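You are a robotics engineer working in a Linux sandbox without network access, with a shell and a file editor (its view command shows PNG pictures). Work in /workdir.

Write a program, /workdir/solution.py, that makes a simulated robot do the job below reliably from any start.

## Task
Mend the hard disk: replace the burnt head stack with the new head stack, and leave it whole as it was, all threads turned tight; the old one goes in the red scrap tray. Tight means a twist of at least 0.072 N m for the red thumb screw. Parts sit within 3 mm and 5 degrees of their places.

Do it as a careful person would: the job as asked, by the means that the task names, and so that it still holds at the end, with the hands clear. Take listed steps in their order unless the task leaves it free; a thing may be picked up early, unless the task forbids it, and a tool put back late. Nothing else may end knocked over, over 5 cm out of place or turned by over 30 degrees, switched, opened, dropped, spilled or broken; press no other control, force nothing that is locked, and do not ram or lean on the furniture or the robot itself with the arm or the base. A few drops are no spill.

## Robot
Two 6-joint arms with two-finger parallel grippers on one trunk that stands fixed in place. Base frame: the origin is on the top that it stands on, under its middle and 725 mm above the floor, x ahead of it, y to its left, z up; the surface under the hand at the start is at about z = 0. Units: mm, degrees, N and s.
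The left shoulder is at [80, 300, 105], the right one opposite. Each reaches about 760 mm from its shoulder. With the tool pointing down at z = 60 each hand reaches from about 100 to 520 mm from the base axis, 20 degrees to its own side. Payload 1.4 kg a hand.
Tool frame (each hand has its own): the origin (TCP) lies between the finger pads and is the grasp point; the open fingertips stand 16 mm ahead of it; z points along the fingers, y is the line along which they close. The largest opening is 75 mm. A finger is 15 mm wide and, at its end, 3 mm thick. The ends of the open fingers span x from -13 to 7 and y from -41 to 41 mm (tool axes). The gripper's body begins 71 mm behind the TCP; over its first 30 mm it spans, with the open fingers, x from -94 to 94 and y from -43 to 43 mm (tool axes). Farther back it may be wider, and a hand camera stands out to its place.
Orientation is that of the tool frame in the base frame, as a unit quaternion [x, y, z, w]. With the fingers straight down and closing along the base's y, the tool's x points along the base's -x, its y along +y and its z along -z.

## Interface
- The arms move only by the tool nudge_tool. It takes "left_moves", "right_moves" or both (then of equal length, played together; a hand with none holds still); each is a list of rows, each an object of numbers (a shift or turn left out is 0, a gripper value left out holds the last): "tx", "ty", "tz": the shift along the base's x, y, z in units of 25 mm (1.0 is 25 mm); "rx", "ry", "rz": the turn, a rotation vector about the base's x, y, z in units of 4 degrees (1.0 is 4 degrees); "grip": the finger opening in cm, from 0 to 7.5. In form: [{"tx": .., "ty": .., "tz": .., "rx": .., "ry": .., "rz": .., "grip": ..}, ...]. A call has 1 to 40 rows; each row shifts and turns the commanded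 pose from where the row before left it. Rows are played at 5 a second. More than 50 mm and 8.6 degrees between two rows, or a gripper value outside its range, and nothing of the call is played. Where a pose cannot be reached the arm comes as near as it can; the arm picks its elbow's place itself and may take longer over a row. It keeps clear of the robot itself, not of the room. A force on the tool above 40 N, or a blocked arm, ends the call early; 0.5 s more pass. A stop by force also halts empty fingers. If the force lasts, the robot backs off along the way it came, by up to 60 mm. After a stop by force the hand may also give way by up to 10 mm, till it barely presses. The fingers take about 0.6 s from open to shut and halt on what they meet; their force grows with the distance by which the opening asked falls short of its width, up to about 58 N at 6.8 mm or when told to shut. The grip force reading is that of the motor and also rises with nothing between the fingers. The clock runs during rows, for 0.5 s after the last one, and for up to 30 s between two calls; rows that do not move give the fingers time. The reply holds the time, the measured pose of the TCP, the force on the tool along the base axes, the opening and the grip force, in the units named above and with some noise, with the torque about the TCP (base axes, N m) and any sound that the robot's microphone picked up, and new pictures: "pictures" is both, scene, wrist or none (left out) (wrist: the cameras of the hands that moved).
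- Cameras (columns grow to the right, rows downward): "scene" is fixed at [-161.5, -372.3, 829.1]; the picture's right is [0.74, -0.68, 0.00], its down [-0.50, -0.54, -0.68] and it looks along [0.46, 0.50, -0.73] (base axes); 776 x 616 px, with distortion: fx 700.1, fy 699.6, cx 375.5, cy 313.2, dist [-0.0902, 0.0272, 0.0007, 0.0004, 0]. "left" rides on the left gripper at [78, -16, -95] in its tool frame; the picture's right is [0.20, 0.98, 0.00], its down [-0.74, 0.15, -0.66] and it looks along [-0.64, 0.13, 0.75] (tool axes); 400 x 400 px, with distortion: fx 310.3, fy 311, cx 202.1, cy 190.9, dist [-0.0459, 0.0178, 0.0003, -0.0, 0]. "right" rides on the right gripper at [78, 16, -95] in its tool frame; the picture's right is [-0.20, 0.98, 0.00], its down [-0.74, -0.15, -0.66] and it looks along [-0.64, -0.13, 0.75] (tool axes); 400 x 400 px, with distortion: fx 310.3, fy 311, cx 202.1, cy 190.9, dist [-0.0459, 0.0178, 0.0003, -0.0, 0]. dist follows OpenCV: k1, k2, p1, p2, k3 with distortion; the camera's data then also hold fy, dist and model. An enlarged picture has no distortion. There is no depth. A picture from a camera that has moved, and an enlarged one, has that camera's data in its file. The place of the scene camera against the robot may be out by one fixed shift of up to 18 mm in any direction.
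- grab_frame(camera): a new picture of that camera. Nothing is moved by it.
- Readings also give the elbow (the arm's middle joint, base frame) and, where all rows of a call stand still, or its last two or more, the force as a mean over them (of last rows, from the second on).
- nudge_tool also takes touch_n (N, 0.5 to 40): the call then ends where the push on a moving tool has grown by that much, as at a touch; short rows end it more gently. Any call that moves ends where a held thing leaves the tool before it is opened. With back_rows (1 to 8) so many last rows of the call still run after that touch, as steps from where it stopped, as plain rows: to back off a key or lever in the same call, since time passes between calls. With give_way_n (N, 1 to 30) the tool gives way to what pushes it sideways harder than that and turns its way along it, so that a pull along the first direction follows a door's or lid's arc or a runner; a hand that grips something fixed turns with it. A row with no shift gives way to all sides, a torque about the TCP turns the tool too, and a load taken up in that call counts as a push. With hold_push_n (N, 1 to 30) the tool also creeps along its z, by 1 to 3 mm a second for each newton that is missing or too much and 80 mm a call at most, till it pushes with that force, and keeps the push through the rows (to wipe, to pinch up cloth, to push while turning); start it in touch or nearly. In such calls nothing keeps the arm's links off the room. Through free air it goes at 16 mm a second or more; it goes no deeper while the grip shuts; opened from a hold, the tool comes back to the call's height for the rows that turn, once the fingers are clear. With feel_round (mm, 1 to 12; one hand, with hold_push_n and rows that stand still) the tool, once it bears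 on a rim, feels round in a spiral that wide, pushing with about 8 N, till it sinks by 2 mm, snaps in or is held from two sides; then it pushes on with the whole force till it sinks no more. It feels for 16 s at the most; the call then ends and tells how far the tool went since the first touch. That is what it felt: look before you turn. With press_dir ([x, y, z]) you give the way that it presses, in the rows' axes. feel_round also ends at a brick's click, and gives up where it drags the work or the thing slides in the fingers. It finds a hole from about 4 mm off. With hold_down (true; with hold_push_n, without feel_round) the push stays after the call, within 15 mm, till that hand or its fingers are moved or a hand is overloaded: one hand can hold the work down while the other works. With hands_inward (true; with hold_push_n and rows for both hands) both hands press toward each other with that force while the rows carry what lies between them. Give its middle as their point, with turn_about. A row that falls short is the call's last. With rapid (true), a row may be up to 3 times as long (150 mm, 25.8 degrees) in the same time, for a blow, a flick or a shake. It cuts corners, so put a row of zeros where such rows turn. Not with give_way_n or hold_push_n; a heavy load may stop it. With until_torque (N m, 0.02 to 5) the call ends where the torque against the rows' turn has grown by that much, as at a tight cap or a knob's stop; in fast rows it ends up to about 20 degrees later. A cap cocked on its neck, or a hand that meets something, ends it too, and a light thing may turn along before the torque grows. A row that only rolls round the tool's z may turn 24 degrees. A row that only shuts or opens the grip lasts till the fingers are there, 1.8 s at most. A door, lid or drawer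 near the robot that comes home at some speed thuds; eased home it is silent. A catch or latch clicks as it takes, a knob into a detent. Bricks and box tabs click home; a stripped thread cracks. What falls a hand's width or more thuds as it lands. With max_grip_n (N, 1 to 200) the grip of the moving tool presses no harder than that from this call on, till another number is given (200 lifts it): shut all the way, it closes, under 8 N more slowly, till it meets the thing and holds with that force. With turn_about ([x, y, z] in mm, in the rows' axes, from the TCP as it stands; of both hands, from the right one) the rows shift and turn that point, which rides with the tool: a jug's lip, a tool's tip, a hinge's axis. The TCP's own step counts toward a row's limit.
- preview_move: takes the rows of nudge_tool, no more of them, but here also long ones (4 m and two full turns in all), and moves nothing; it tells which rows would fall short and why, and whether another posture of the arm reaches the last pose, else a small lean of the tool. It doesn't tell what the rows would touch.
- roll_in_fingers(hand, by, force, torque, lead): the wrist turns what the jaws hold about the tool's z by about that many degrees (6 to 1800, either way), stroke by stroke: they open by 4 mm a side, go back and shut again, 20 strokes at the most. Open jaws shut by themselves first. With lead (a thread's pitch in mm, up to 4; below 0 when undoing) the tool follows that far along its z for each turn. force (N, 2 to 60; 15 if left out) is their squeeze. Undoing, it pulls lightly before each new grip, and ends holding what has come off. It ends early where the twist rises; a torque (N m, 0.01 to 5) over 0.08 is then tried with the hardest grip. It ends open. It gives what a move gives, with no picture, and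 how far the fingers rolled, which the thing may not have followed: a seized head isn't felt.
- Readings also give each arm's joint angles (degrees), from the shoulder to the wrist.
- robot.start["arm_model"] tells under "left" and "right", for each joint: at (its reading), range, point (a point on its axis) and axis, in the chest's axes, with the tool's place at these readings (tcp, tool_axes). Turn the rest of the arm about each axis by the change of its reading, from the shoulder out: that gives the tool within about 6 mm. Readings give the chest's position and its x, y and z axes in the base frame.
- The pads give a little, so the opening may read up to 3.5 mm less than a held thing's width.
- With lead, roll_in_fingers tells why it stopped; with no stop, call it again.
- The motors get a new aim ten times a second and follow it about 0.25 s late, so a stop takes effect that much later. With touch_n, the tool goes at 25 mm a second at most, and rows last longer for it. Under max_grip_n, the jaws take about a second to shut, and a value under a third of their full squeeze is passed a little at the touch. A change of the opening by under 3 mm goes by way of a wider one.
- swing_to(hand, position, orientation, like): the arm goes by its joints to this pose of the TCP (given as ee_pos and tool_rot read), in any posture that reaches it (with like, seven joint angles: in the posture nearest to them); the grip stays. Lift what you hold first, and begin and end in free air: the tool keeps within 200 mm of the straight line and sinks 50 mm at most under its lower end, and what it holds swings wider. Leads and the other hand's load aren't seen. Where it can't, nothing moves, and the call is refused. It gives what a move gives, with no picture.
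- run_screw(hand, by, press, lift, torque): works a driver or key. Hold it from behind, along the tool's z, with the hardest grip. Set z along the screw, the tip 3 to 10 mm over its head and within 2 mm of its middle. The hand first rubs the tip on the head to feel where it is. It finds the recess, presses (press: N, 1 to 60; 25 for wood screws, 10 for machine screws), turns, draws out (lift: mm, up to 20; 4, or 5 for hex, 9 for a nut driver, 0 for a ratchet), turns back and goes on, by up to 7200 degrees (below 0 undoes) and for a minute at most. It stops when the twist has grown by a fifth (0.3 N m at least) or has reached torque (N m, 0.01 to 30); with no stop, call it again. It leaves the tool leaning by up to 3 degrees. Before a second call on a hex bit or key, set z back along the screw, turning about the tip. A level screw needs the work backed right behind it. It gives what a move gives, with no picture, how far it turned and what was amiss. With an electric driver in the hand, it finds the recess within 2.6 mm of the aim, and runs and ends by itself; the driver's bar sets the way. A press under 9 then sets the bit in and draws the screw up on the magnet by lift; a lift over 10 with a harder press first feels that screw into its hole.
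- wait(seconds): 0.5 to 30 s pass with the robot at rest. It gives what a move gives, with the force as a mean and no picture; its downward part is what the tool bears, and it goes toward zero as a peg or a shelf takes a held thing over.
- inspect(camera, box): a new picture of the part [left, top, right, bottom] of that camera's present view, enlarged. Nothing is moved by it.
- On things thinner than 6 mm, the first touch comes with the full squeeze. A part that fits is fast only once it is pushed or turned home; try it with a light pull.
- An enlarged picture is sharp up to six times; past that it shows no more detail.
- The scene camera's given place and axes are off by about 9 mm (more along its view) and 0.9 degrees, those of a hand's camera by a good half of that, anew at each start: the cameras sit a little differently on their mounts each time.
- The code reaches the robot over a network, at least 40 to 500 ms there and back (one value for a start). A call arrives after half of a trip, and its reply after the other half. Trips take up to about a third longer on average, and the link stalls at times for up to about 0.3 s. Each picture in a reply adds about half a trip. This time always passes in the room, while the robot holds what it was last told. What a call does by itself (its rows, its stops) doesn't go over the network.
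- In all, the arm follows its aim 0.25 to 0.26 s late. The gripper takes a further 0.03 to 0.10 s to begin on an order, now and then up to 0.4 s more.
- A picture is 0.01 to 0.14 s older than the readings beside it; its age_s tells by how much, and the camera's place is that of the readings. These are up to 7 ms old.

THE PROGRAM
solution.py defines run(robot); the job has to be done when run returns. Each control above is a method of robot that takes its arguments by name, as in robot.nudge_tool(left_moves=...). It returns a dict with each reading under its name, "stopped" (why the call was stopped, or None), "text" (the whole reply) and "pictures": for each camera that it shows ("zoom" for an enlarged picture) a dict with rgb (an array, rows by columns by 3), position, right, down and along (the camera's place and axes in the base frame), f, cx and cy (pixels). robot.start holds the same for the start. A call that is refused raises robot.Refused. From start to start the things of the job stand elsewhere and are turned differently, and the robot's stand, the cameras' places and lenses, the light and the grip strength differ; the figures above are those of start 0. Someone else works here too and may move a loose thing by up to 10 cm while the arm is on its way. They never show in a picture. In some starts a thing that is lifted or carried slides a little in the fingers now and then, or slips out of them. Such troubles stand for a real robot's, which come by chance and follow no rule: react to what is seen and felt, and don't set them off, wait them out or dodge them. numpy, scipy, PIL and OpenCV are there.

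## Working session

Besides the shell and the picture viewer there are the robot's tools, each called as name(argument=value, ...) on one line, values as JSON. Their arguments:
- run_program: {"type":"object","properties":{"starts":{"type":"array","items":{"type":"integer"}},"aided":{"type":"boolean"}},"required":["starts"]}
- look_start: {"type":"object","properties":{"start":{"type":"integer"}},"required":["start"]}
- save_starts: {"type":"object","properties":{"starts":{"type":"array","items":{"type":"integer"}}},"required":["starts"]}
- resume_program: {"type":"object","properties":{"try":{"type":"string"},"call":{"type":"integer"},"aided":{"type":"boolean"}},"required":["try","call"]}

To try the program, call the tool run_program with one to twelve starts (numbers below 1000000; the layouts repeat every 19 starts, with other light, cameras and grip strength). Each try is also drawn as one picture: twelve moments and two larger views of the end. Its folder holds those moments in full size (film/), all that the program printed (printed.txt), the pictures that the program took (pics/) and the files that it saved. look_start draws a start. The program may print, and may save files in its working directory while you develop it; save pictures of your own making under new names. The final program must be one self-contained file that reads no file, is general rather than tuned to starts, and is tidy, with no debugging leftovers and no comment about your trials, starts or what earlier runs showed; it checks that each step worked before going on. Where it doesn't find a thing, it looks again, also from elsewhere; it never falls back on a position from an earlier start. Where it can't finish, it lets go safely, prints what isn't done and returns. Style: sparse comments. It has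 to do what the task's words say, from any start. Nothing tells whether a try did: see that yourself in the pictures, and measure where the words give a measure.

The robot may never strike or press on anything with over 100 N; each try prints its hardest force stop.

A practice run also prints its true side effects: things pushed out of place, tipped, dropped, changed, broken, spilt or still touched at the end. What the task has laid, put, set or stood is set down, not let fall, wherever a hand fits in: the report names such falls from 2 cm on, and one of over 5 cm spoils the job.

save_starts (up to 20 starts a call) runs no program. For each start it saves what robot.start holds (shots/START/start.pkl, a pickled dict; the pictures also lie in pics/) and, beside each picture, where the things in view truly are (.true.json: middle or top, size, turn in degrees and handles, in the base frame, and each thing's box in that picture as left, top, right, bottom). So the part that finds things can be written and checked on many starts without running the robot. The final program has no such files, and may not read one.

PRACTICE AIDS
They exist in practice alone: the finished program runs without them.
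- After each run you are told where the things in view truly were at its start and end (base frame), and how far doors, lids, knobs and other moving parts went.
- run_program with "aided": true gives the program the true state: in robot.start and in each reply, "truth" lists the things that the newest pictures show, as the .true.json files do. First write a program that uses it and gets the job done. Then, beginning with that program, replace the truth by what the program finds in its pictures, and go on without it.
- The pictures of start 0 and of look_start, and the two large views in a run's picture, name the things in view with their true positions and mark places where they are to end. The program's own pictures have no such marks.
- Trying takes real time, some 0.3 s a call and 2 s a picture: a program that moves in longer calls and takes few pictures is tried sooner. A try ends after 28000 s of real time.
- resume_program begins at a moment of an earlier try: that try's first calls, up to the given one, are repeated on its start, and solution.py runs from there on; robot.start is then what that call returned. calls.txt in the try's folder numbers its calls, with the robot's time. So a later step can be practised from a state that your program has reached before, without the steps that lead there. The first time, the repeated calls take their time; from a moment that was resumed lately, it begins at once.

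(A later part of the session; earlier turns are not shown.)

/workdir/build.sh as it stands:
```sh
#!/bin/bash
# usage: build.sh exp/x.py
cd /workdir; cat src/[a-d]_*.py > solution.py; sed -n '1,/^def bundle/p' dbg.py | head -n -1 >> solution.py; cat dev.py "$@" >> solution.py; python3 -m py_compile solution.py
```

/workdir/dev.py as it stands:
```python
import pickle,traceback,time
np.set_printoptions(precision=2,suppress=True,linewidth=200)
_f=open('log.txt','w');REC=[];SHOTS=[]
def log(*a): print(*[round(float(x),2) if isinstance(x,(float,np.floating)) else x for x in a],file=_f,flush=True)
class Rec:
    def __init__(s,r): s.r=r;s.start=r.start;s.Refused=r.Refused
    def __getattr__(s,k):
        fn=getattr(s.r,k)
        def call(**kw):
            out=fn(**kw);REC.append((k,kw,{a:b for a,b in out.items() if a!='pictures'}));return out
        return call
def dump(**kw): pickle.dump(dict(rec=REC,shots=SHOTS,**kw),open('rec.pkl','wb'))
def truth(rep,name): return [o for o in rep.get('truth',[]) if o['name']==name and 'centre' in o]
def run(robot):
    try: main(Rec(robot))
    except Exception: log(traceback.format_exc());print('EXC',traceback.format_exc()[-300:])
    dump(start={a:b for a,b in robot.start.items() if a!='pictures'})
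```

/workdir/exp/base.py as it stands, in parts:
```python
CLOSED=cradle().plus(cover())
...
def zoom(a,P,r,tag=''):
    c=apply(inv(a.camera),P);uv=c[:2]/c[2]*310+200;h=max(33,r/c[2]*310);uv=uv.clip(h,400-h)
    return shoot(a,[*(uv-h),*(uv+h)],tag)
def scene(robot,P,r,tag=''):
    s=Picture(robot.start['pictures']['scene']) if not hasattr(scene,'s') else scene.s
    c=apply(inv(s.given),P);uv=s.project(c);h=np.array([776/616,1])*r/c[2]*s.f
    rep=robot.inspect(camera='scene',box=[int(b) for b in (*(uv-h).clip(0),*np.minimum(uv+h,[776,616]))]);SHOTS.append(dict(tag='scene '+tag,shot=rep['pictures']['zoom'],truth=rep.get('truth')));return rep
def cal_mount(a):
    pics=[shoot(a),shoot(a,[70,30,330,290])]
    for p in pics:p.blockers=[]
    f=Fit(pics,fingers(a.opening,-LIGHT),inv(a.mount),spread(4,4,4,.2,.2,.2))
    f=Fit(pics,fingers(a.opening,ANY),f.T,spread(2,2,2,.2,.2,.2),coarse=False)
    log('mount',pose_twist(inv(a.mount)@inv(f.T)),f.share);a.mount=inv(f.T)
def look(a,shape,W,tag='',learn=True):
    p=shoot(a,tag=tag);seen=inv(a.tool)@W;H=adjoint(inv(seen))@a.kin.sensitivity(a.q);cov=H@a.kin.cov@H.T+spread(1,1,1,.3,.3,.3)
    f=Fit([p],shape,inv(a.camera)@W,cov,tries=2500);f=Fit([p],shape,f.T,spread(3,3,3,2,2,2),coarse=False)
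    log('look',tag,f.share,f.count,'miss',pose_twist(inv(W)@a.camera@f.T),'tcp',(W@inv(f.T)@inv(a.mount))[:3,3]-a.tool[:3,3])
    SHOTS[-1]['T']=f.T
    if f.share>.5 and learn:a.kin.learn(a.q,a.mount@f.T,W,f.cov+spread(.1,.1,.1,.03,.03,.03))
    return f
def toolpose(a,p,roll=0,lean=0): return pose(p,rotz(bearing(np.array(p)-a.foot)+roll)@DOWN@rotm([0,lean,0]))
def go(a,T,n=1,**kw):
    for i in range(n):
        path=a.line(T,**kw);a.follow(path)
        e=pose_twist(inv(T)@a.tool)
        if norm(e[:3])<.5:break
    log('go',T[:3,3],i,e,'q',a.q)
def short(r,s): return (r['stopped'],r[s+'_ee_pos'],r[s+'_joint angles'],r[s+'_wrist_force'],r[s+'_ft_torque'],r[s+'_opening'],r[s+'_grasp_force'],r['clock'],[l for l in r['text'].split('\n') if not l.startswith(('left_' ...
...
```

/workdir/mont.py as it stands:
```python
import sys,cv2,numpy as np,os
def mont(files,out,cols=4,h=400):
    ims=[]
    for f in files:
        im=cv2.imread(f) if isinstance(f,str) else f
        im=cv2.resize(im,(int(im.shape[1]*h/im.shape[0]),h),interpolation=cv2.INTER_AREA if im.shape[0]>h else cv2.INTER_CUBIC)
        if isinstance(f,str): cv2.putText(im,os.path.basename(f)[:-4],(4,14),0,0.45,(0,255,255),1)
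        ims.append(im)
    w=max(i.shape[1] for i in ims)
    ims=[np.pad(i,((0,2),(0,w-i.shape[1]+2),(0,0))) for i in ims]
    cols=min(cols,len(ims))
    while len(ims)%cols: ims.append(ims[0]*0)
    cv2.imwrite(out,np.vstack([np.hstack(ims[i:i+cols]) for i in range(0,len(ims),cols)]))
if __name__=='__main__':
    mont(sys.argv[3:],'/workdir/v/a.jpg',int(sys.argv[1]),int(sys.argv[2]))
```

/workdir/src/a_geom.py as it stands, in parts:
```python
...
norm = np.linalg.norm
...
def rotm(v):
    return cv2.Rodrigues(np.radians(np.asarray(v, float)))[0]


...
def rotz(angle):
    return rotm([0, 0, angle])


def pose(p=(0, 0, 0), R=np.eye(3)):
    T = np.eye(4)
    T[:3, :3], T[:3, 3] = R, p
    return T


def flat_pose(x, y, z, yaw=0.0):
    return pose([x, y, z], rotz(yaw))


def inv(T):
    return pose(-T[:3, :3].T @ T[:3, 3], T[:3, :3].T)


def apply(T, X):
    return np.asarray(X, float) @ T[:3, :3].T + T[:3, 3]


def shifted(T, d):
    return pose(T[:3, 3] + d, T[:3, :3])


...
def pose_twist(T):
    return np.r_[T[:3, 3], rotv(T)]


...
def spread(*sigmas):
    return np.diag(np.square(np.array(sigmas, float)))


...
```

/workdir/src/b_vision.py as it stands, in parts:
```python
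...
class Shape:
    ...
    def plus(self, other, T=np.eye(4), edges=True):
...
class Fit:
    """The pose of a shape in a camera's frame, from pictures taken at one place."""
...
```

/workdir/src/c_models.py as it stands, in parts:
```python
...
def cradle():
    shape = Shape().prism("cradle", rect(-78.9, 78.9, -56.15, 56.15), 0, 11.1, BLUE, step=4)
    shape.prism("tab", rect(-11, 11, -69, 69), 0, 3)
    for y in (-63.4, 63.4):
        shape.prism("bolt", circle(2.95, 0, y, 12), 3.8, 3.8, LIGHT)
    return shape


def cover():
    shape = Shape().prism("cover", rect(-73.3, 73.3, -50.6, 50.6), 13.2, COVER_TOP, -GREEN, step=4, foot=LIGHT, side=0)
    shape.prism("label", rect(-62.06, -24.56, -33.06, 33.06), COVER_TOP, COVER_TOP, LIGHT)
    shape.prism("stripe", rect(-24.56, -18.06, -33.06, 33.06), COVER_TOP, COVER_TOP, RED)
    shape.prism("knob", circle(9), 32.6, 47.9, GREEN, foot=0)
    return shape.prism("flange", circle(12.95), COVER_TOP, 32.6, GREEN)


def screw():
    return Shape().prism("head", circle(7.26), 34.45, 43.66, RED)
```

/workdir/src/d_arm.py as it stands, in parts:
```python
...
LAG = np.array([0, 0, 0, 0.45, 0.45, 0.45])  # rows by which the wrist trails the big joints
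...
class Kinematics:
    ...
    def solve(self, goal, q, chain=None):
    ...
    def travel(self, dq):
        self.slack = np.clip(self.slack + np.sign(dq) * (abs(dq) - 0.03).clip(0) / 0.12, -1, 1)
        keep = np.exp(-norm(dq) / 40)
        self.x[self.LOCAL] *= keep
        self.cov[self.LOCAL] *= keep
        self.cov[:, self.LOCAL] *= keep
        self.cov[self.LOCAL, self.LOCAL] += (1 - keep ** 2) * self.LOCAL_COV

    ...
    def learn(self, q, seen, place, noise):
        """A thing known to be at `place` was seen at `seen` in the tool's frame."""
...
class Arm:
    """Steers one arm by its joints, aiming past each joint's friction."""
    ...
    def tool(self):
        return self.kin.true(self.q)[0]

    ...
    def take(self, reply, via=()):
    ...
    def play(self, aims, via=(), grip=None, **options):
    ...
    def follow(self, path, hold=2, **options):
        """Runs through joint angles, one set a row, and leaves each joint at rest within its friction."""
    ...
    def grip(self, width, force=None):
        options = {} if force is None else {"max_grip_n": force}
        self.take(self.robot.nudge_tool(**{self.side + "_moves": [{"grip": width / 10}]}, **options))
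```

View /workdir/v/a.jpg

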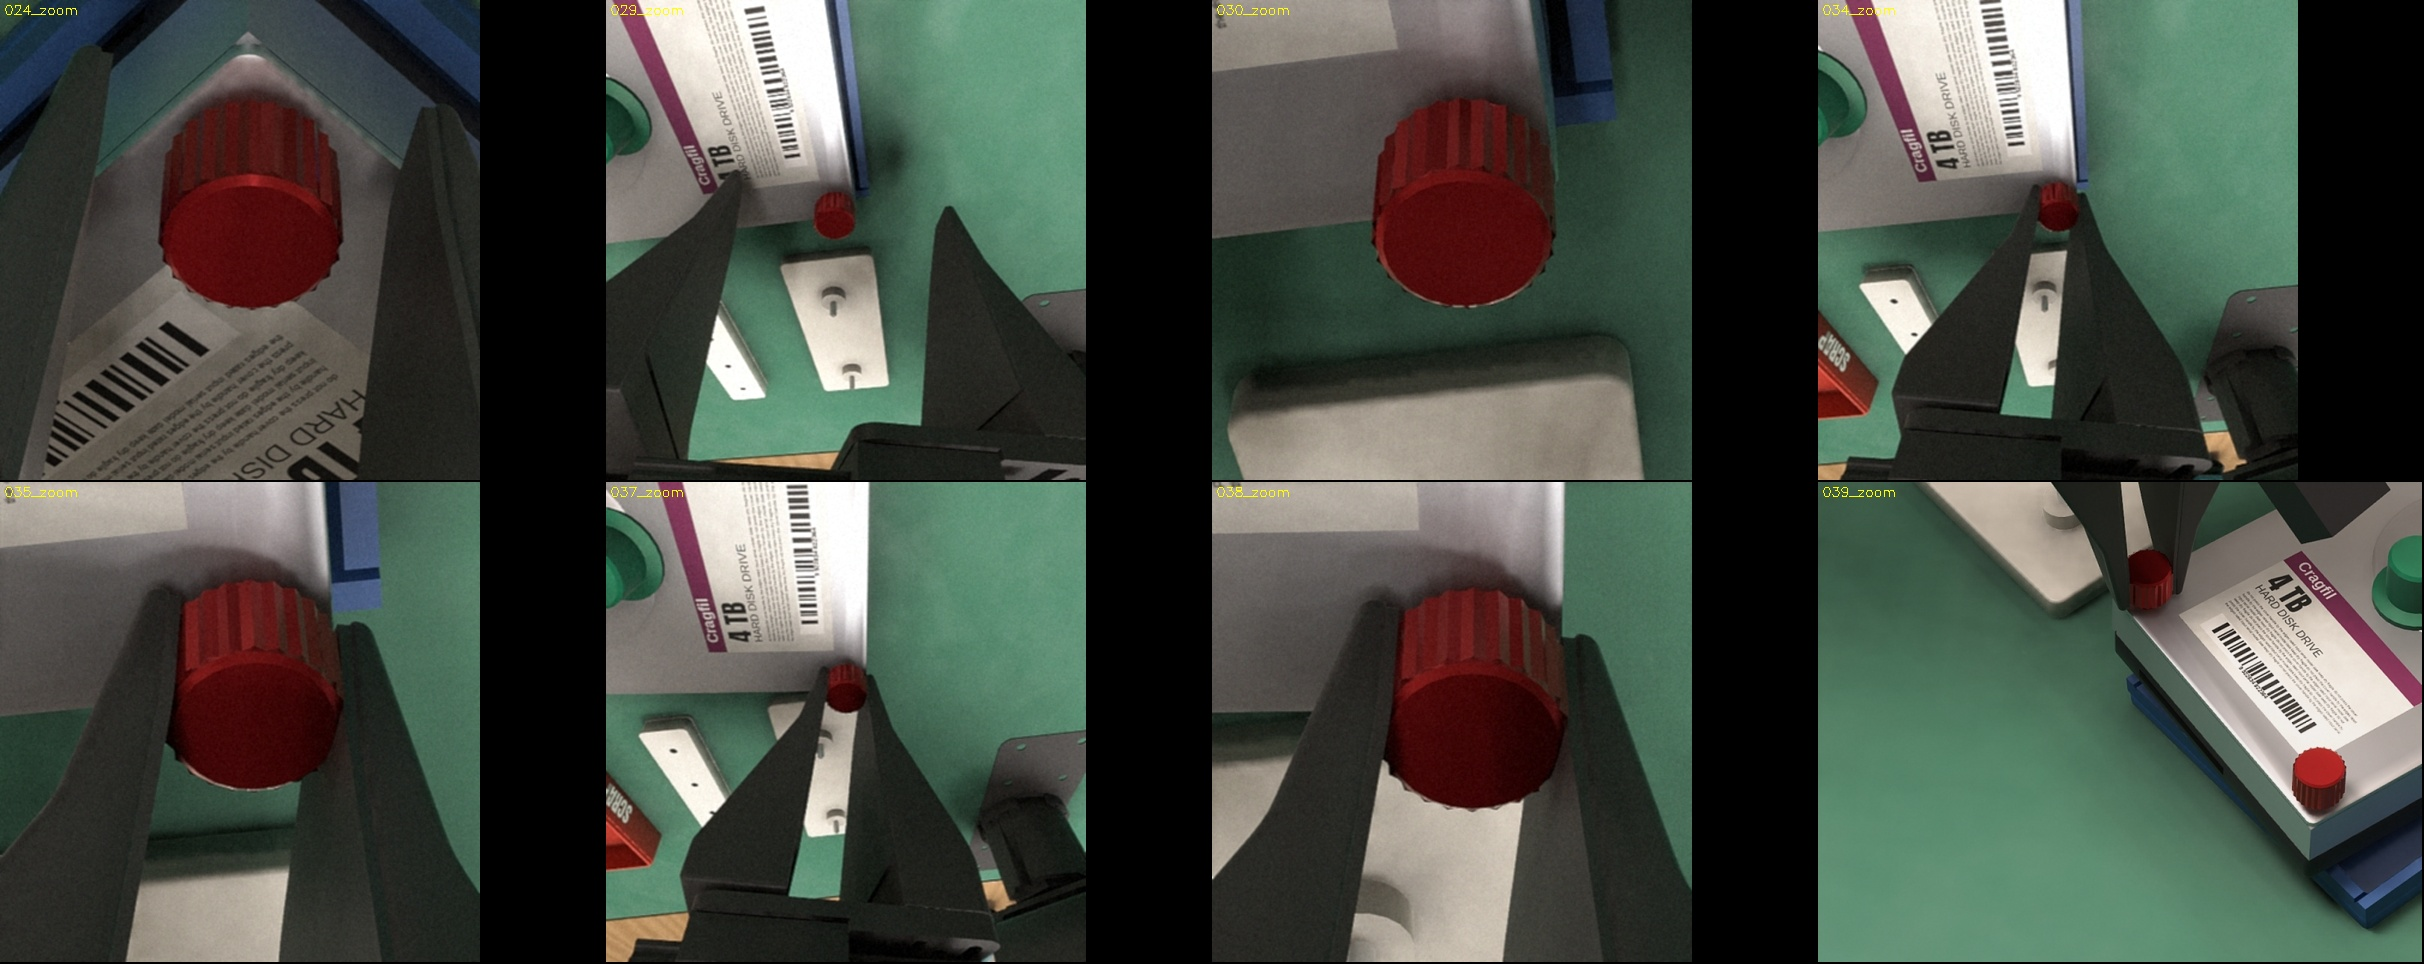

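```bash
cd /workdir && cat >> exp/base.py <<'E'
def arc(a,S,by,rise=0,step=18,T=None):
    T=a.tool if T is None else T;n=int(abs(by)/step)+1;q=a.q;path=[]
    for s in np.r_[0.4,np.arange(1,n),n-.35,n]/n:
        M=pose(S+[0,0,rise*s],rotz(by*s))@pose(-S)
        q=a.kin.solve(M@T,q);path.append(q)
    return path
def screw_z(a,W,seat,z=0,tag=''):
    base=cradle().plus(cover());f=look(a,base,W,tag)
    p=zoom(a,apply(W,[*seat,39+z]),18,tag);g=Fit([p],screw(),f.T@flat_pose(*seat,z),spread(.3,.3,2,.01,.01,.01))
    e=pose_twist(inv(f.T@flat_pose(*seat,0))@g.T);log('screw',e[:3],g.share,'in tool',apply(a.mount@g.T,[0,0,39]),[(o['centre'],o['yaw'],o['tilt']) for o in truth(SHOTS[-1],'red thumb screw') if norm(np.array(o['centre'][:2])-apply(W,[*seat,0])[:2])<20])
    return e[2]
def setup(robot):
    c=truth(robot.start,'hard disk cover')[0]['centre'];W=flat_pose(c[0],c[1],0)
    a=Arm(robot,'left');cal_mount(a)
    for d,roll in (([-10,20,100],0),([0,10,90],70),([-30,10,90],-70)):
        go(a,toolpose(a,apply(W,d),roll));look(a,CLOSED,W)
    return a,W
E
cat > exp/e10.py <<'E'
def main(robot):
    a,W=setup(robot);seat=(-66,43.5)
    S=apply(W,[*seat,0]);a.grip(30)
    go(a,toolpose(a,S+[0,0,66],-105),2);z=screw_z(a,W,seat)
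    for i in range(12):
        go(a,toolpose(a,S+[0,0,49+z],-105),2)
        a.grip(0,25);log('grip',a.opening,a.reply['left_grasp_force'],a.tool[:3,3]-S,a.reply['clock'])
        path=arc(a,S,210,-1);a.follow(path,1);log('turned',a.q-path[-1],a.tool[:3,3]-S,*short(a.reply,'left')[3:])
        a.grip(30);z0=z
        z=screw_z(a,W,seat,z,'t%d'%i)
        if z-z0<.1 and i>2:break
        path=arc(a,S,-210,0,22,toolpose(a,S+[0,0,50.5+z],105));a.follow(path);log('back',a.q-path[-1],a.tool[:3,3]-S,a.reply['clock'])
    scene(robot,S+[0,0,40],40)
E
./build.sh exp/base.py exp/e10.py
```

```text
(no output)
```

run_program(starts=[12], aided=true)

```text
start 12: the program ran to its end; ended at 190 s after 101 calls; force stops 0; side effects: none; picture: runs/010_start12/film.png
truly, at the start (base frame, mm): new head stack middle [345.0, -75.0, 7.0], turned 109.0 degrees; hard disk cover middle [260.0, 50.0, 32.0], turned -90.0 degrees; red thumb screw middle [194.0, 94.0, 34.0], turned -90.0 degrees; red thumb screw middle [326.0, 93.0, 34.0], turned -90.0 degrees; red thumb screw middle [194.0, 7.0, 34.0], turned -90.0 degrees; red thumb screw middle [326.0, 6.0, 34.0], turned -90.0 degrees; red scrap tray top [395.0, 210.0, 4.0], turned -90.0 degrees; slim laptop drive middle [415.0, -300.0, 23.0], turned -90.0 degrees; red scrap tray middle [395.0, 210.0, 12.0], turned -90.0 degrees; yellow shock pad middle [410.0, -395.0, 3.0], turned -96.0 degrees; screw holder middle [290.0, 215.0, 6.0], turned -90.0 degrees; orange sealing frame middle [252.0, -305.0, 7.0], turned -88.0 degrees; bridge board middle [390.0, -470.0, 8.0], turned -85.0 degrees; head stack stand middle [208.0, 215.0, 12.0], turned -90.0 degrees; rugged case shell middle [260.0, -470.0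, 23.0], turned -90.0 degrees; portable drive leaflet middle [584.0, -470.0, 133.0], turned -90.0 degrees
truly, at the end (base frame, mm): new head stack middle [345.0, -75.0, 7.0], turned 109.0 degrees; hard disk cover middle [260.0, 50.0, 32.0], turned -90.0 degrees; red thumb screw middle [193.0, 94.0, 37.0], turned 61.0 degrees; red thumb screw middle [326.0, 94.0, 34.0], turned -90.0 degrees; red thumb screw middle [194.0, 7.0, 34.0], turned -90.0 degrees; red thumb screw middle [326.0, 7.0, 34.0], turned -90.0 degrees; red scrap tray top [395.0, 210.0, 4.0], turned -90.0 degrees; hard disk body middle [260.0, 50.0, 17.0], turned -90.0 degrees; slim laptop drive middle [415.0, -300.0, 23.0], turned -90.0 degrees; head stack stand middle [208.0, 215.0, 12.0], turned -90.0 degrees; yellow shock pad middle [410.0, -395.0, 3.0], turned -96.0 degrees; screw holder middle [290.0, 215.0, 6.0], turned -90.0 degrees; orange sealing frame middle [252.0, -305.0, 7.0], turned -88.0 degrees; bridge board middle [390.0, -470.0, 8.0], turned -85.0 degrees; red scrap tray middle [395.0, 210.0, 12.0], turned -90.0 degrees; rugged case shell middle [260.0, -470.0, 23.0], turned -90.0 degrees
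```

```bash
cd /workdir && grep -v '^look' runs/010*/log.txt | cut -c1-190
```

```text
mount [ 1.39 -2.85  1.74  0.07 -0.04  0.01] 0.99
go [250.  70. 100.] 0 [ 2.01  0.89  1.14 -0.03  0.47 -0.21] q [50.42 14.94 92.93 72.1  90.09  0.1 ]
go [260.  60.  90.] 0 [ 0.3   0.65  1.74 -0.51  0.1  -0.21] q [43.   14.33 96.52 70.2  90.7  61.1 ]
go [230.  60.  90.] 0 [ 1.01  0.36  0.83  0.05 -0.02 -0.04] q [ 61.99   9.9  101.8   68.81  90.4  -64.9 ]
go [194.   93.5  66. ] 1 [-0.58 -0.71  1.38  0.36 -0.21  0.13] q [ 66.7   -4.63 122.87  62.9   90.4  -97.4 ]
screw [-0.02  0.17 -0.08] 0.75 in tool [ 0.28  1.53 24.22] [([194.0, 94.0, 34.0], -90.0, 0)]
go [194.    93.5   48.92] 1 [ 0.39 -0.46 -0.47 -0.13 -0.07 -0.09] q [ 66.72  -4.07 125.62  58.88  90.58 -97.1 ]
grip 13.6 21.9 [ 0.27  0.32 49.35] 28.3
turned [-0.15 -0.06 -0.18  0.41 -0.06 -0.02] [-0.27  0.07 49.49] [-1.3, 1.0, 0.1] [-0.1, -0.08, -0.01] 13.6 22.1 32.3 ["left joints allow a turn about the tool's z of: [230.0, -20.0]"]
screw [ 0.03 -0.05  0.38] 0.75 in tool [-0.32 -0.18 10.58] [([194.0, 94.0, 34.0], 120.0, 0)]
back [-0.33 -0.21  0.1   0.25 -0.28 -0.56] [ 0.77  1.81 50.97] 38.3
go [194.    93.5   49.38] 1 [ 0.32 -0.61  0.73  0.07 -0.03  0.38] q [ 66.79  -3.92 125.74  58.85  90.61 -97.69]
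grip 13.6 25.1 [ 0.29  0.39 48.65] 43.6
turned [-0.1  -0.14 -0.09  0.37 -0.27 -0.03] [-0.93 -0.33 48.7 ] [-0.1, 1.8, 0.6] [-0.05, 0.02, 0.04] 13.6 25.0 47.6 ["left joints allow a turn about the tool's z of: [220.0, -20.0]"]
screw [ 0.04 -0.09  0.7 ] 0.73 in tool [-0.35 -0.24  9.1 ] [([194.0, 94.0, 35.0], -29.0, 0)]
back [-0.29 -0.19  0.17 -0.11 -0.29 -0.78] [ 0.91  0.75 51.01] 54.0
go [194.   93.5  49.7] 1 [ 1.25 -0.84 -0.71 -0.19  0.02 -0.19] q [ 66.68  -4.21 125.59  59.11  90.62 -97.3 ]
grip 13.6 24.8 [ 1.16  0.84 50.29] 59.4
turned [-0.05 -0.38  0.01  0.28  0.04  0.09] [-1.29 -0.94 50.65] [-1.0, 1.4, 1.6] [-0.2, -0.08, 0.01] 13.6 24.5 63.5 ["left joints allow a turn about the tool's z of: [230.0, -20.0]"]
screw [ 0.05 -0.12  1.03] 0.73 in tool [-0.93 -0.29 10.64] [([194.0, 94.0, 35.0], -179.0, 0)]
back [-0.25 -0.29  0.19  0.05  0.25 -0.8 ] [ 2.2   1.8  51.99] 69.6
go [194.    93.5   50.03] 1 [ 0.3  -0.72  0.35 -0.03  0.04  0.02] q [ 66.92  -4.03 125.6   59.03  90.59 -97.29]
grip 13.6 24.8 [ 0.24  0.33 49.62] 74.9
turned [-0.27 -0.45  0.18  0.06 -0.1  -0.02] [-0.46  0.13 49.71] [-0.6, 1.6, 0.6] [-0.03, -0.03, 0.06] 13.6 24.7 79.0 ["left joints allow a turn about the tool's z of: [230.0, -20.0]"]
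screw [ 0.06 -0.16  1.34] 0.66 in tool [-0.39 -0.33  9.54] [([194.0, 94.0, 35.0], 32.0, 0)]
back [-0.39 -0.32  0.17  0.12 -0.3  -0.86] [ 0.8   1.05 52.16] 85.2
go [194.    93.5   50.34] 1 [ 1.01 -1.18  0.52  0.03 -0.17 -0.22] q [ 66.6   -4.01 125.51  59.22  90.4  -97.4 ]
grip 13.6 24.8 [ 0.95  0.65 49.84] 90.3
turned [-0.21 -0.46  0.19  0.03 -0.18 -0.26] [-1.29 -0.76 49.99] [0.5, 1.3, 0.5] [-0.08, 0.0, 0.04] 13.6 24.5 94.4 ["left joints allow a turn about the tool's z of: [230.0, -20.0]"]
screw [-0.05 -0.09  1.78] 0.59 in tool [-0.86 -0.23  9.28] [([194.0, 94.0, 35.0], -119.0, 0)]
back [-0.28 -0.31  0.5  -0.24  0.3  -0.54] [ 1.81  2.52 51.56] 100.5
go [194.    93.5   50.78] 1 [ 1.06 -0.55  0.56  0.02  0.03  0.15] q [ 66.73  -3.98 125.42  59.3   90.58 -97.7 ]
grip 13.6 24.8 [ 0.68  0.48 50.13] 106.1
turned [-0.42 -0.37  0.06  0.15 -0.17 -0.04] [-0.34 -0.06 50.44] [0.1, 0.8, 2.5] [0.03, -0.1, 0.05] 13.6 24.9 110.2 ["left joints allow a turn about the tool's z of: [220.0, -20.0]"]
screw [ 0.01 -0.08  2.01] 0.75 in tool [-0.45 -0.25  9.41] [([194.0, 94.0, 36.0], 92.0, 0)]
back [-0.29 -0.46  0.33  0.09  0.3  -0.76] [ 1.66  2.41 53.12] 116.3
go [194.    93.5   51.01] 1 [ 0.28  0.51 -0.07 -0.22 -0.12 -0.11] q [ 66.82  -3.99 125.2   59.29  90.39 -97.3 ]
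grip 13.6 25.1 [ 0.18  0.08 50.9 ] 121.5
turned [-0.04 -0.02 -0.19  0.23 -0.23 -0.25] [-0.75 -0.63 50.97] [0.2, 1.9, 2.3] [-0.1, -0.11, 0.0] 13.6 25.0 125.6 ["left joints allow a turn about the tool's z of: [230.0, -20.0]"]
screw [-0.22  0.    2.26] 0.75 in tool [-0.18 -0.    9.93] [([194.0, 94.0, 36.0], -58.0, 0)]
back [-0.64 -0.05  0.1   0.12  0.25 -0.96] [ 2.59  2.1  52.56] 131.6
go [194.    93.5   51.26] 1 [ 0.74 -0.48  1.15  0.15 -0.15 -0.04] q [ 66.7   -3.8  125.24  59.44  90.4  -97.49]
grip 13.6 24.6 [ 0.79  0.35 50.05] 136.8
turned [-0.07 -0.13 -0.16  0.33  0.1   0.03] [-0.91 -0.62 50.2 ] [-0.6, 0.3, 1.9] [0.0, -0.07, 0.05] 13.6 24.6 140.9 ["left joints allow a turn about the tool's z of: [230.0, -20.0]"]
screw [-0.03 -0.04  2.57] 0.61 in tool [-1.  -0.2  8.8] [([194.0, 94.0, 36.0], 151.0, 0)]
back [-0.39 -0.17  0.23  0.06 -0.36 -0.71] [ 0.4   1.64 52.43] 147.1
go [194.    93.5   51.57] 1 [ 0.53 -0.67  1.57  0.4  -0.06 -0.06] q [ 66.82  -3.61 125.12  59.62  90.59 -97.4 ]
grip 13.6 25.0 [ 0.76  0.31 49.98] 152.6
turned [ 0.07  0.   -0.31  0.44  0.18  0.14] [-1.   -0.94 50.12] [-1.2, 0.2, 1.8] [0.03, -0.09, 0.07] 13.6 24.7 156.6 ["left joints allow a turn about the tool's z of: [230.0, -20.0]"]
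screw [ 0.01 -0.17  2.91] 0.73 in tool [-0.91 -0.3   8.27] [([194.0, 94.0, 37.0], 1.0, 0)]
back [-0.23  0.08  0.02 -0.04 -0.35 -0.88] [ 0.96  0.37 52.77] 162.7
go [194.    93.5   51.91] 1 [ 1.17  0.97 -0.43 -0.24 -0.09  0.01] q [ 66.52  -4.   124.92  59.52  90.48 -97.6 ]
grip 13.6 24.2 [ 1.17 -0.15 52.25] 168.1
turned [ 0.    0.04 -0.34  0.21 -0.16  0.03] [-0.89 -1.67 52.59] [-2.2, -0.9, 0.6] [0.04, -0.07, 0.05] 13.6 24.6 172.2 ["left joints allow a turn about the tool's z of: [230.0, -20.0]"]
screw [-0.05 -0.04  3.08] 0.64 in tool [-1.62 -0.11 10.31] [([194.0, 93.0, 37.0], -149.0, 0)]
back [-0.32  0.14  0.04 -0.06  0.02 -0.72] [ 1.9   1.41 53.03] 178.3
go [194.    93.5   52.08] 1 [ 1.4  -0.1   0.09 -0.08  0.05 -0.25] q [ 66.68  -4.02 125.04  59.56  90.61 -97.29]
grip 13.6 21.4 [ 1.35  0.33 52.02] 183.6
turned [-0.09  0.05 -0.24  0.33 -0.2  -0.11] [-1.56 -1.47 51.98] [-0.4, 0.4, -0.6] [0.04, 0.01, 0.01] 13.6 21.0 187.7 ["left joints allow a turn about the tool's z of: [230.0, -20.0]"]
screw [-0.24 -0.06  3.01] 0.73 in tool [-1.49 -0.23  9.92] [([193.0, 94.0, 37.0], 61.0, 0)]
```

```bash
cd /workdir && tail -6 runs/010*/calls.txt && cat >> exp/base.py <<'E'
def aims_for(a,path,last,lean,hold=1):
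    aims=[]
    for q in path:
        step=q-last;lean=np.where(abs(step)>.02,np.where(step>0,a.lead[1],a.lead[0]),lean);aims.append(q+lean+LAG*step);last=q
    return aims+[last+lean]*hold,lean
def ring(a,S,z,r0,r1,step=22,q=None):
    n=int(abs(r1-r0)/step)+1;q=a.q if q is None else q;path=[]
    for s in np.r_[0.4,np.arange(1,n),n-.35,n]/n:
        q=a.kin.solve(toolpose(a,S+[0,0,z],r0+s*(r1-r0)),q);path.append(q)
    return path
def stroke(a,S,z,r0,r1,force,back=True):
    p1=ring(a,S,z-1,r0,r1);p2=ring(a,S,z+.5,r1,r0,q=p1[-1])
    a1,lean=aims_for(a,p1,a.q,a.aim-a.q);a2,lean=aims_for(a,p2,p1[-1],lean,2)
    aims=[a.aim]+a1+([a1[-1]]+a2+[p2[-1]] if back else [])
    rows=a.rows(aims);rows[0]={'grip':0}
    if back: rows[len(a1)+1]={'grip':2.8}
    r=a.robot.nudge_tool(**{a.side+'_moves':rows},rapid=True,max_grip_n=force);a.aim=aims[-1];a.take(r,(p1+p2 if back else p1)[:-2])
    log('stroke',a.tool[:3,3]-S,a.aim-a.q,r['stopped'],r['clock'],short(r,a.side)[-1][1:])
E
cat > exp/e11.py <<'E'
def main(robot):
    t0=time.time();now=robot.start;log(list(now))
    robot.start=pickle.load(open('/workdir/shots/12/start.pkl','rb'));D=pickle.load(open('/workdir/runs/010_start12/rec.pkl','rb'))
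    a=Arm(robot,'left');W=flat_pose(260,50,0);seat=(-66,43.5);S=apply(W,[*seat,0])
    for s in D['shots']:
        if 'T' in s: a.kin.travel(s['q']-a.q);a.q=s['q'];a.mount=s['mount'];a.kin.learn(a.q,a.mount@s['T'],W,spread(.2,.2,.2,.1,.1,.1))
    a.take(now);a.aim=a.kin.q0.copy();T=a.kin.home.copy()
    for k,kw,r in D['rec']:
        for row in kw.get('left_moves',[]):
            T=pose(T[:3,3]+25*np.array([row.get(k,0) for k in('tx','ty','tz')]),rotm(4*np.array([row.get(k,0) for k in('rx','ry','rz')]))@T[:3,:3])
    a.aim=a.kin.solve(T,a.q,a.kin.read);log('aim',a.aim-a.q)
    a.grip(0,20);T0=a.tool
    go(a,shifted(T0,[0,0,20]),speed=4);look(a,CLOSED,W,'up');zoom(a,apply(a.tool,[0,0,16]),20,'up');rep=scene(robot,S+[0,0,45],30);log(truth(rep,'red thumb screw'),truth(rep,'hard disk cover'))
    a.follow(ring(a,S,72,105,-105));look(a,CLOSED,W,'up');zoom(a,apply(a.tool,[0,0,25]),25,'up');scene(robot,S+[0,0,45],30)
    go(a,toolpose(a,S+[0,0,60],-105)@pose([1.5,0,0]),4);look(a,CLOSED,W,'up');zoom(a,apply(a.tool,[0,0,20]),20,'up');log(truth(SHOTS[-1],'red thumb screw')[:1])
    go(a,toolpose(a,S+[0,0,50],-105)@pose([1.5,0,0]),speed=3);z=screw_z(a,W,seat,3)
    if z>4.5:return
    for i in range(13):
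        stroke(a,S,49+z,-105,-106,10,False) if 0 else None
        if i==0: a.grip(28);a.follow(ring(a,S,53,-105,105))
        stroke(a,S,49+z,105,-105,8);z=screw_z(a,W,seat,z)
    r=105
    for force in (4,6,8,12,16,22,30,42,60):
        a.grip(0,force);out=[]
        for k in range(3):
            path=arc(a,S,-7,0,2,toolpose(a,S+[0,0,48.5],r));r-=7
            aims,lean=aims_for(a,path,a.q,a.aim-a.q,0);a.play(aims);out.append((round((a.aim-a.q)[5],2).item(),a.reply['left_ft_torque'][2],short(a.reply,'left')[-1][1:]))
        log('force',force,a.reply['left_grasp_force'],out);screw_z(a,W,seat,0)
    a.grip(30);log('real',time.time()-t0)
E
./build.sh exp/base.py exp/e11.py
```

```text
96 183.6 s nudge_tool
97 187.7 s nudge_tool
98 188.8 s nudge_tool
99 189.1 s inspect
100 189.7 s inspect
101 190.2 s inspect
```

resume_program(try="010_start12", call=98, aided=true)

```text
start 12: the program ran to its end; ended at 414 s after 114 calls; force stops 0; side effects: none; picture: runs/011_start12/film.png
truly, at the start (base frame, mm): new head stack middle [345.0, -75.0, 7.0], turned 109.0 degrees; hard disk cover middle [260.0, 50.0, 32.0], turned -90.0 degrees; red thumb screw middle [194.0, 94.0, 34.0], turned -90.0 degrees; red thumb screw middle [326.0, 93.0, 34.0], turned -90.0 degrees; red thumb screw middle [194.0, 7.0, 34.0], turned -90.0 degrees; red thumb screw middle [326.0, 6.0, 34.0], turned -90.0 degrees; red scrap tray top [395.0, 210.0, 4.0], turned -90.0 degrees; slim laptop drive middle [415.0, -300.0, 23.0], turned -90.0 degrees; red scrap tray middle [395.0, 210.0, 12.0], turned -90.0 degrees; yellow shock pad middle [410.0, -395.0, 3.0], turned -96.0 degrees; screw holder middle [290.0, 215.0, 6.0], turned -90.0 degrees; orange sealing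 frame middle [252.0, -305.0, 7.0], turned -88.0 degrees; bridge board middle [390.0, -470.0, 8.0], turned -85.0 degrees; head stack stand middle [208.0, 215.0, 12.0], turned -90.0 degrees; rugged case shell middle [260.0, -470.0, 23.0], turned -90.0 degrees; portable drive leaflet middle [584.0, -470.0, 133.0], turned -90.0 degrees
truly, at the end (base frame, mm): new head stack middle [345.0, -75.0, 7.0], turned 109.0 degrees; hard disk cover middle [260.0, 50.0, 32.0], turned -90.0 degrees; red thumb screw middle [194.0, 94.0, 34.0], turned 95.0 degrees; red thumb screw middle [326.0, 93.0, 34.0], turned -90.0 degrees; red thumb screw middle [194.0, 7.0, 34.0], turned -90.0 degrees; red thumb screw middle [326.0, 6.0, 34.0], turned -90.0 degrees; red scrap tray top [395.0, 210.0, 4.0], turned -90.0 degrees; hard disk body middle [260.0, 50.0, 17.0], turned -90.0 degrees; slim laptop drive middle [415.0, -300.0, 23.0], turned -90.0 degrees; head stack stand middle [208.0, 215.0, 12.0], turned -90.0 degrees; yellow shock pad middle [410.0, -395.0, 3.0], turned -96.0 degrees; orange sealing frame middle [252.0, -305.0, 7.0], turned -88.0 degrees; bridge board middle [390.0, -470.0, 8.0], turned -85.0 degrees; red scrap tray middle [395.0, 210.0, 12.0], turned -90.0 degrees; rugged case shell middle [260.0, -470.0, 23.0], turned -90.0 degrees; portable drive leaflet middle [584.0, -470.0, 133.0], turned -90.0 degrees
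```

```bash
cd /workdir && ls runs | tail -2 && grep -v '^look' runs/011*/log.txt | cut -c1-220
```

```text
010_start12
011_start12
['stopped', 'text', 'clock', 'left_ee_pos', 'left_tool_rot', 'left_wrist_force', 'left_mean force', 'left_ft_torque', 'left_opening', 'left_grasp_force', 'left_joint angles', 'left_elbow', 'right_ee_pos', 'right_tool_rot
aim [ 0.24 -0.05  0.24 -0.33  0.23  0.11]
go [192.62  92.43  72.01] 0 [ 0.25  0.17  0.48 -0.31 -0.07  0.04] q [ 47.    -4.36 120.94  64.89  90.31  93.2 ]
[{'name': 'red thumb screw', 'centre': [193.0, 94.0, 57.0], 'size': [15.0, 15.0, 22.0], 'yaw': 61.0, 'tilt': 0, 'foot_top_z': [46.0, 68.0]}, {'name': 'red thumb screw', 'centre': [326.0, 94.0, 34.0], 'size': [15.0, 15.0,
go [195.43  93.96  60.  ] 3 [ 0.2  -0.53 -0.45 -0.05 -0.07  0.04] q [ 66.49  -4.68 123.61  61.7   90.61 -97.5 ]
[{'name': 'red thumb screw', 'centre': [194.0, 94.0, 43.0], 'size': [15.0, 15.0, 22.0], 'yaw': -148.0, 'tilt': 1, 'foot_top_z': [32.0, 54.0]}]
go [195.43  93.96  50.  ] 0 [ 0.09 -0.02 -4.    0.14 -0.09 -0.01] q [ 66.52  -3.93 124.45  60.28  90.59 -97.4 ]
screw [0.03 0.06 3.1 ] 0.88 in tool [-1.49 -0.08 12.2 ] [([194.0, 94.0, 37.0], -147.0, 0)]
stroke [ 0.32 -0.3  52.18] [ 0.05 -0.01 -0.1   0.18  0.08 -0.37] None 225.3 []
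screw [-0.13  0.02  2.67] 0.66 in tool [ 0.02  0.69 10.36] [([194.0, 94.0, 37.0], 3.0, 0)]
stroke [ 0.57  0.21 52.24] [ 0.19  0.   -0.    0.05  0.11  0.03] None 234.5 []
screw [-0.12  0.04  2.21] 0.73 in tool [ 1.08  0.31 10.63] [([194.0, 94.0, 36.0], 154.0, 0)]
stroke [ 0.89 -0.31 51.45] [ 0.16 -0.21  0.11 -0.01 -0.03 -0.31] None 243.6 []
screw [-0.14 -0.03  1.99] 0.7 in tool [ 0.28  0.61 10.04] [([194.0, 93.0, 36.0], -56.0, 0)]
stroke [ 1.33  0.18 51.29] [ 0.24 -0.09 -0.01  0.13  0.05 -0.04] None 252.9 []
screw [-0.08 -0.05  1.75] 0.64 in tool [ 1.64  0.56 10.16] [([194.0, 93.0, 36.0], 94.0, 0)]
stroke [ 1.29 -0.78 51.38] [ 0.2  -0.2   0.18  0.03  0.03 -0.09] None 262.3 []
screw [-0.03 -0.1   1.43] 0.59 in tool [ 0.15  0.91 10.82] [([194.0, 93.0, 36.0], -117.0, 0)]
stroke [ 0.48  0.44 50.79] [ 0.11  0.03 -0.06 -0.09  0.03 -0.3 ] None 271.4 []
screw [-0.13  0.04  0.96] 0.77 in tool [ 1.02  0.01 10.44] [([194.0, 93.0, 35.0], 34.0, 0)]
stroke [ 1.19  0.95 50.17] [ 0.48 -0.32  0.17 -0.23  0.1   0.11] None 280.6 []
screw [ 0.07 -0.06  0.71] 0.59 in tool [ 1.11  0.03 10.3 ] [([194.0, 93.0, 35.0], -175.0, 0)]
stroke [ 1.29  1.11 49.62] [ 0.38 -0.25  0.06 -0.1   0.1  -0.12] None 289.8 []
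screw [ 0.01 -0.1   0.48] 0.59 in tool [ 1.33 -0.    9.85] [([194.0, 94.0, 35.0], -25.0, 0)]
stroke [ 1.08  0.41 49.56] [ 0.29 -0.24  0.05 -0.    0.19 -0.17] None 299.1 []
screw [-0.03 -0.01  0.11] 0.64 in tool [ 1.21  0.62 10.31] [([194.0, 94.0, 34.0], 125.0, 0)]
stroke [ 0.55  0.37 49.37] [ 0.22 -0.09  0.02 -0.01  0.05 -0.03] None 308.3 []
screw [-0.11 -0.05 -0.08] 0.77 in tool [ 0.75  0.23 10.35] [([194.0, 94.0, 34.0], -85.0, 0)]
stroke [ 1.2   0.78 49.2 ] [ 0.4  -0.13  0.05 -0.04  0.09  0.  ] None 317.4 []
screw [-0.14 -0.03 -0.08] 0.84 in tool [ 1.12  0.44 10.12] [([194.0, 94.0, 34.0], -174.0, 0)]
stroke [ 1.06  1.16 48.89] [ 0.45 -0.16 -0.04 -0.02  0.21 -0.04] None 326.6 []
screw [-0.06 -0.11 -0.16] 0.66 in tool [ 1.35 -0.02  9.8 ] [([194.0, 94.0, 34.0], 174.0, 0)]
stroke [ 0.43  0.81 48.89] [ 0.19 -0.12 -0.04 -0.01  0.08  0.  ] None 335.8 []
screw [-0.1  -0.03 -0.14] 0.73 in tool [0.94 0.07 9.98] [([194.0, 94.0, 34.0], 169.0, 0)]
force 4 6.4 [(-0.62, 0.08, []), (-0.62, 0.12, []), (-0.5, 0.12, [])]
screw [-0.01  0.01 -0.12] 0.76 in tool [ 0.67 -0.05  8.18] [([194.0, 94.0, 34.0], 169.0, 0)]
force 6 5.4 [(-0.79, 0.12, []), (-0.86, 0.1, []), (-0.34, 0.09, [])]
screw [-0.02 -0.06  0.08] 1.0 in tool [ 2.51 -0.06  7.99] [([194.0, 94.0, 34.0], 168.0, 0)]
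force 8 5.7 [(-0.76, 0.11, []), (-0.58, 0.1, []), (-0.53, 0.08, [])]
screw [0.01 0.21 0.04] 0.79 in tool [ 2.08 -0.13  8.07] [([194.0, 94.0, 34.0], 167.0, 0)]
force 12 8.6 [(-0.59, 0.11, []), (-0.84, 0.09, []), (-1.15, 0.12, [])]
screw [ 0.05  0.16 -0.04] 0.76 in tool [ 1.76 -0.11  8.11] [([194.0, 94.0, 34.0], 165.0, 0)]
force 16 15.6 [(-1.13, 0.1, []), (-1.29, 0.17, []), (-1.24, 0.13, [])]
screw [0.1  0.15 0.02] 0.71 in tool [ 1.69 -0.09  8.15] [([194.0, 94.0, 34.0], 156.0, 0)]
force 22 19.5 [(-0.82, 0.12, []), (-1.18, 0.17, []), (-1.46, 0.2, [])]
screw [ 0.15  0.12 -0.29] 0.75 in tool [ 1.68 -0.1   8.14] [([194.0, 94.0, 34.0], 153.0, 0)]
force 30 30.5 [(-1.84, 0.24, []), (-2.19, 0.26, []), (-2.39, 0.29, [])]
screw [-0.02  0.02 -0.44] 0.88 in tool [ 1.83 -0.08  8.06] [([194.0, 94.0, 34.0], 136.0, 0)]
force 42 51.7 [(-2.4, 0.34, []), (-2.43, 0.38, []), (-2.44, 0.42, [])]
screw [-0.07  0.07 -0.33] 0.88 in tool [ 1.53 -0.04  8.42] [([194.0, 94.0, 34.0], 116.0, 0)]
force 60 52.2 [(-2.61, 0.4, []), (-1.83, 0.18, []), (-1.15, 0.18, [])]
screw [ 0.02  0.05 -0.06] 0.82 in tool [ 1.61 -0.    8.28] [([194.0, 94.0, 34.0], 95.0, 0)]
real 513.62
```

```bash
cd /workdir && python3 -c "
import pickle
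D=pickle.load(open('runs/011_start12/rec.pkl','rb'))
base=set(D['rec'][0][2])
for i,(k,kw,r) in enumerate(D['rec']):
    if k!='inspect':
        ex={a:b for a,b in r.items() if a not in base and 'allow' not in a}
        if ex or r['stopped']: print(i,k,r['stopped'],ex)
print(base)
"; ls runs/011_start12/pics | head -30; ls runs/011_start12/pics | wc -l;  python3 mont.py 4 480 $(ls runs/011_start12/pics/*zoom.png | head -8)
```

```text
{'right_mean force', 'left_opening', 'right_elbow', 'truth', 'right_ft_torque', 'clock', 'left_wrist_force', 'left_grasp_force', "left joints allow a turn about the tool's z of", 'chest axes', 'left_elbow', 'stopped', 'left_ft_torque', 'right_tool_rot', 'left_mean force', 'right_ee_pos', 'text', 'right_wrist_force', 'left_tool_rot', 'right_grasp_force', 'right_opening', 'left_ee_pos', 'left_joint angles', 'right_joint angles', 'chest position'}
128_zoom.json
128_zoom.png
129_zoom.json
129_zoom.png
130_zoom.json
130_zoom.png
133_zoom.json
133_zoom.png
134_zoom.json
134_zoom.png
135_zoom.json
135_zoom.png
140_zoom.json
140_zoom.png
141_zoom.json
141_zoom.png
144_zoom.json
144_zoom.png
145_zoom.json
145_zoom.png
150_zoom.json
150_zoom.png
151_zoom.json
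151_zoom.png
153_zoom.json
153_zoom.png
154_zoom.json
154_zoom.png
157_zoom.json
157_zoom.png
108
```

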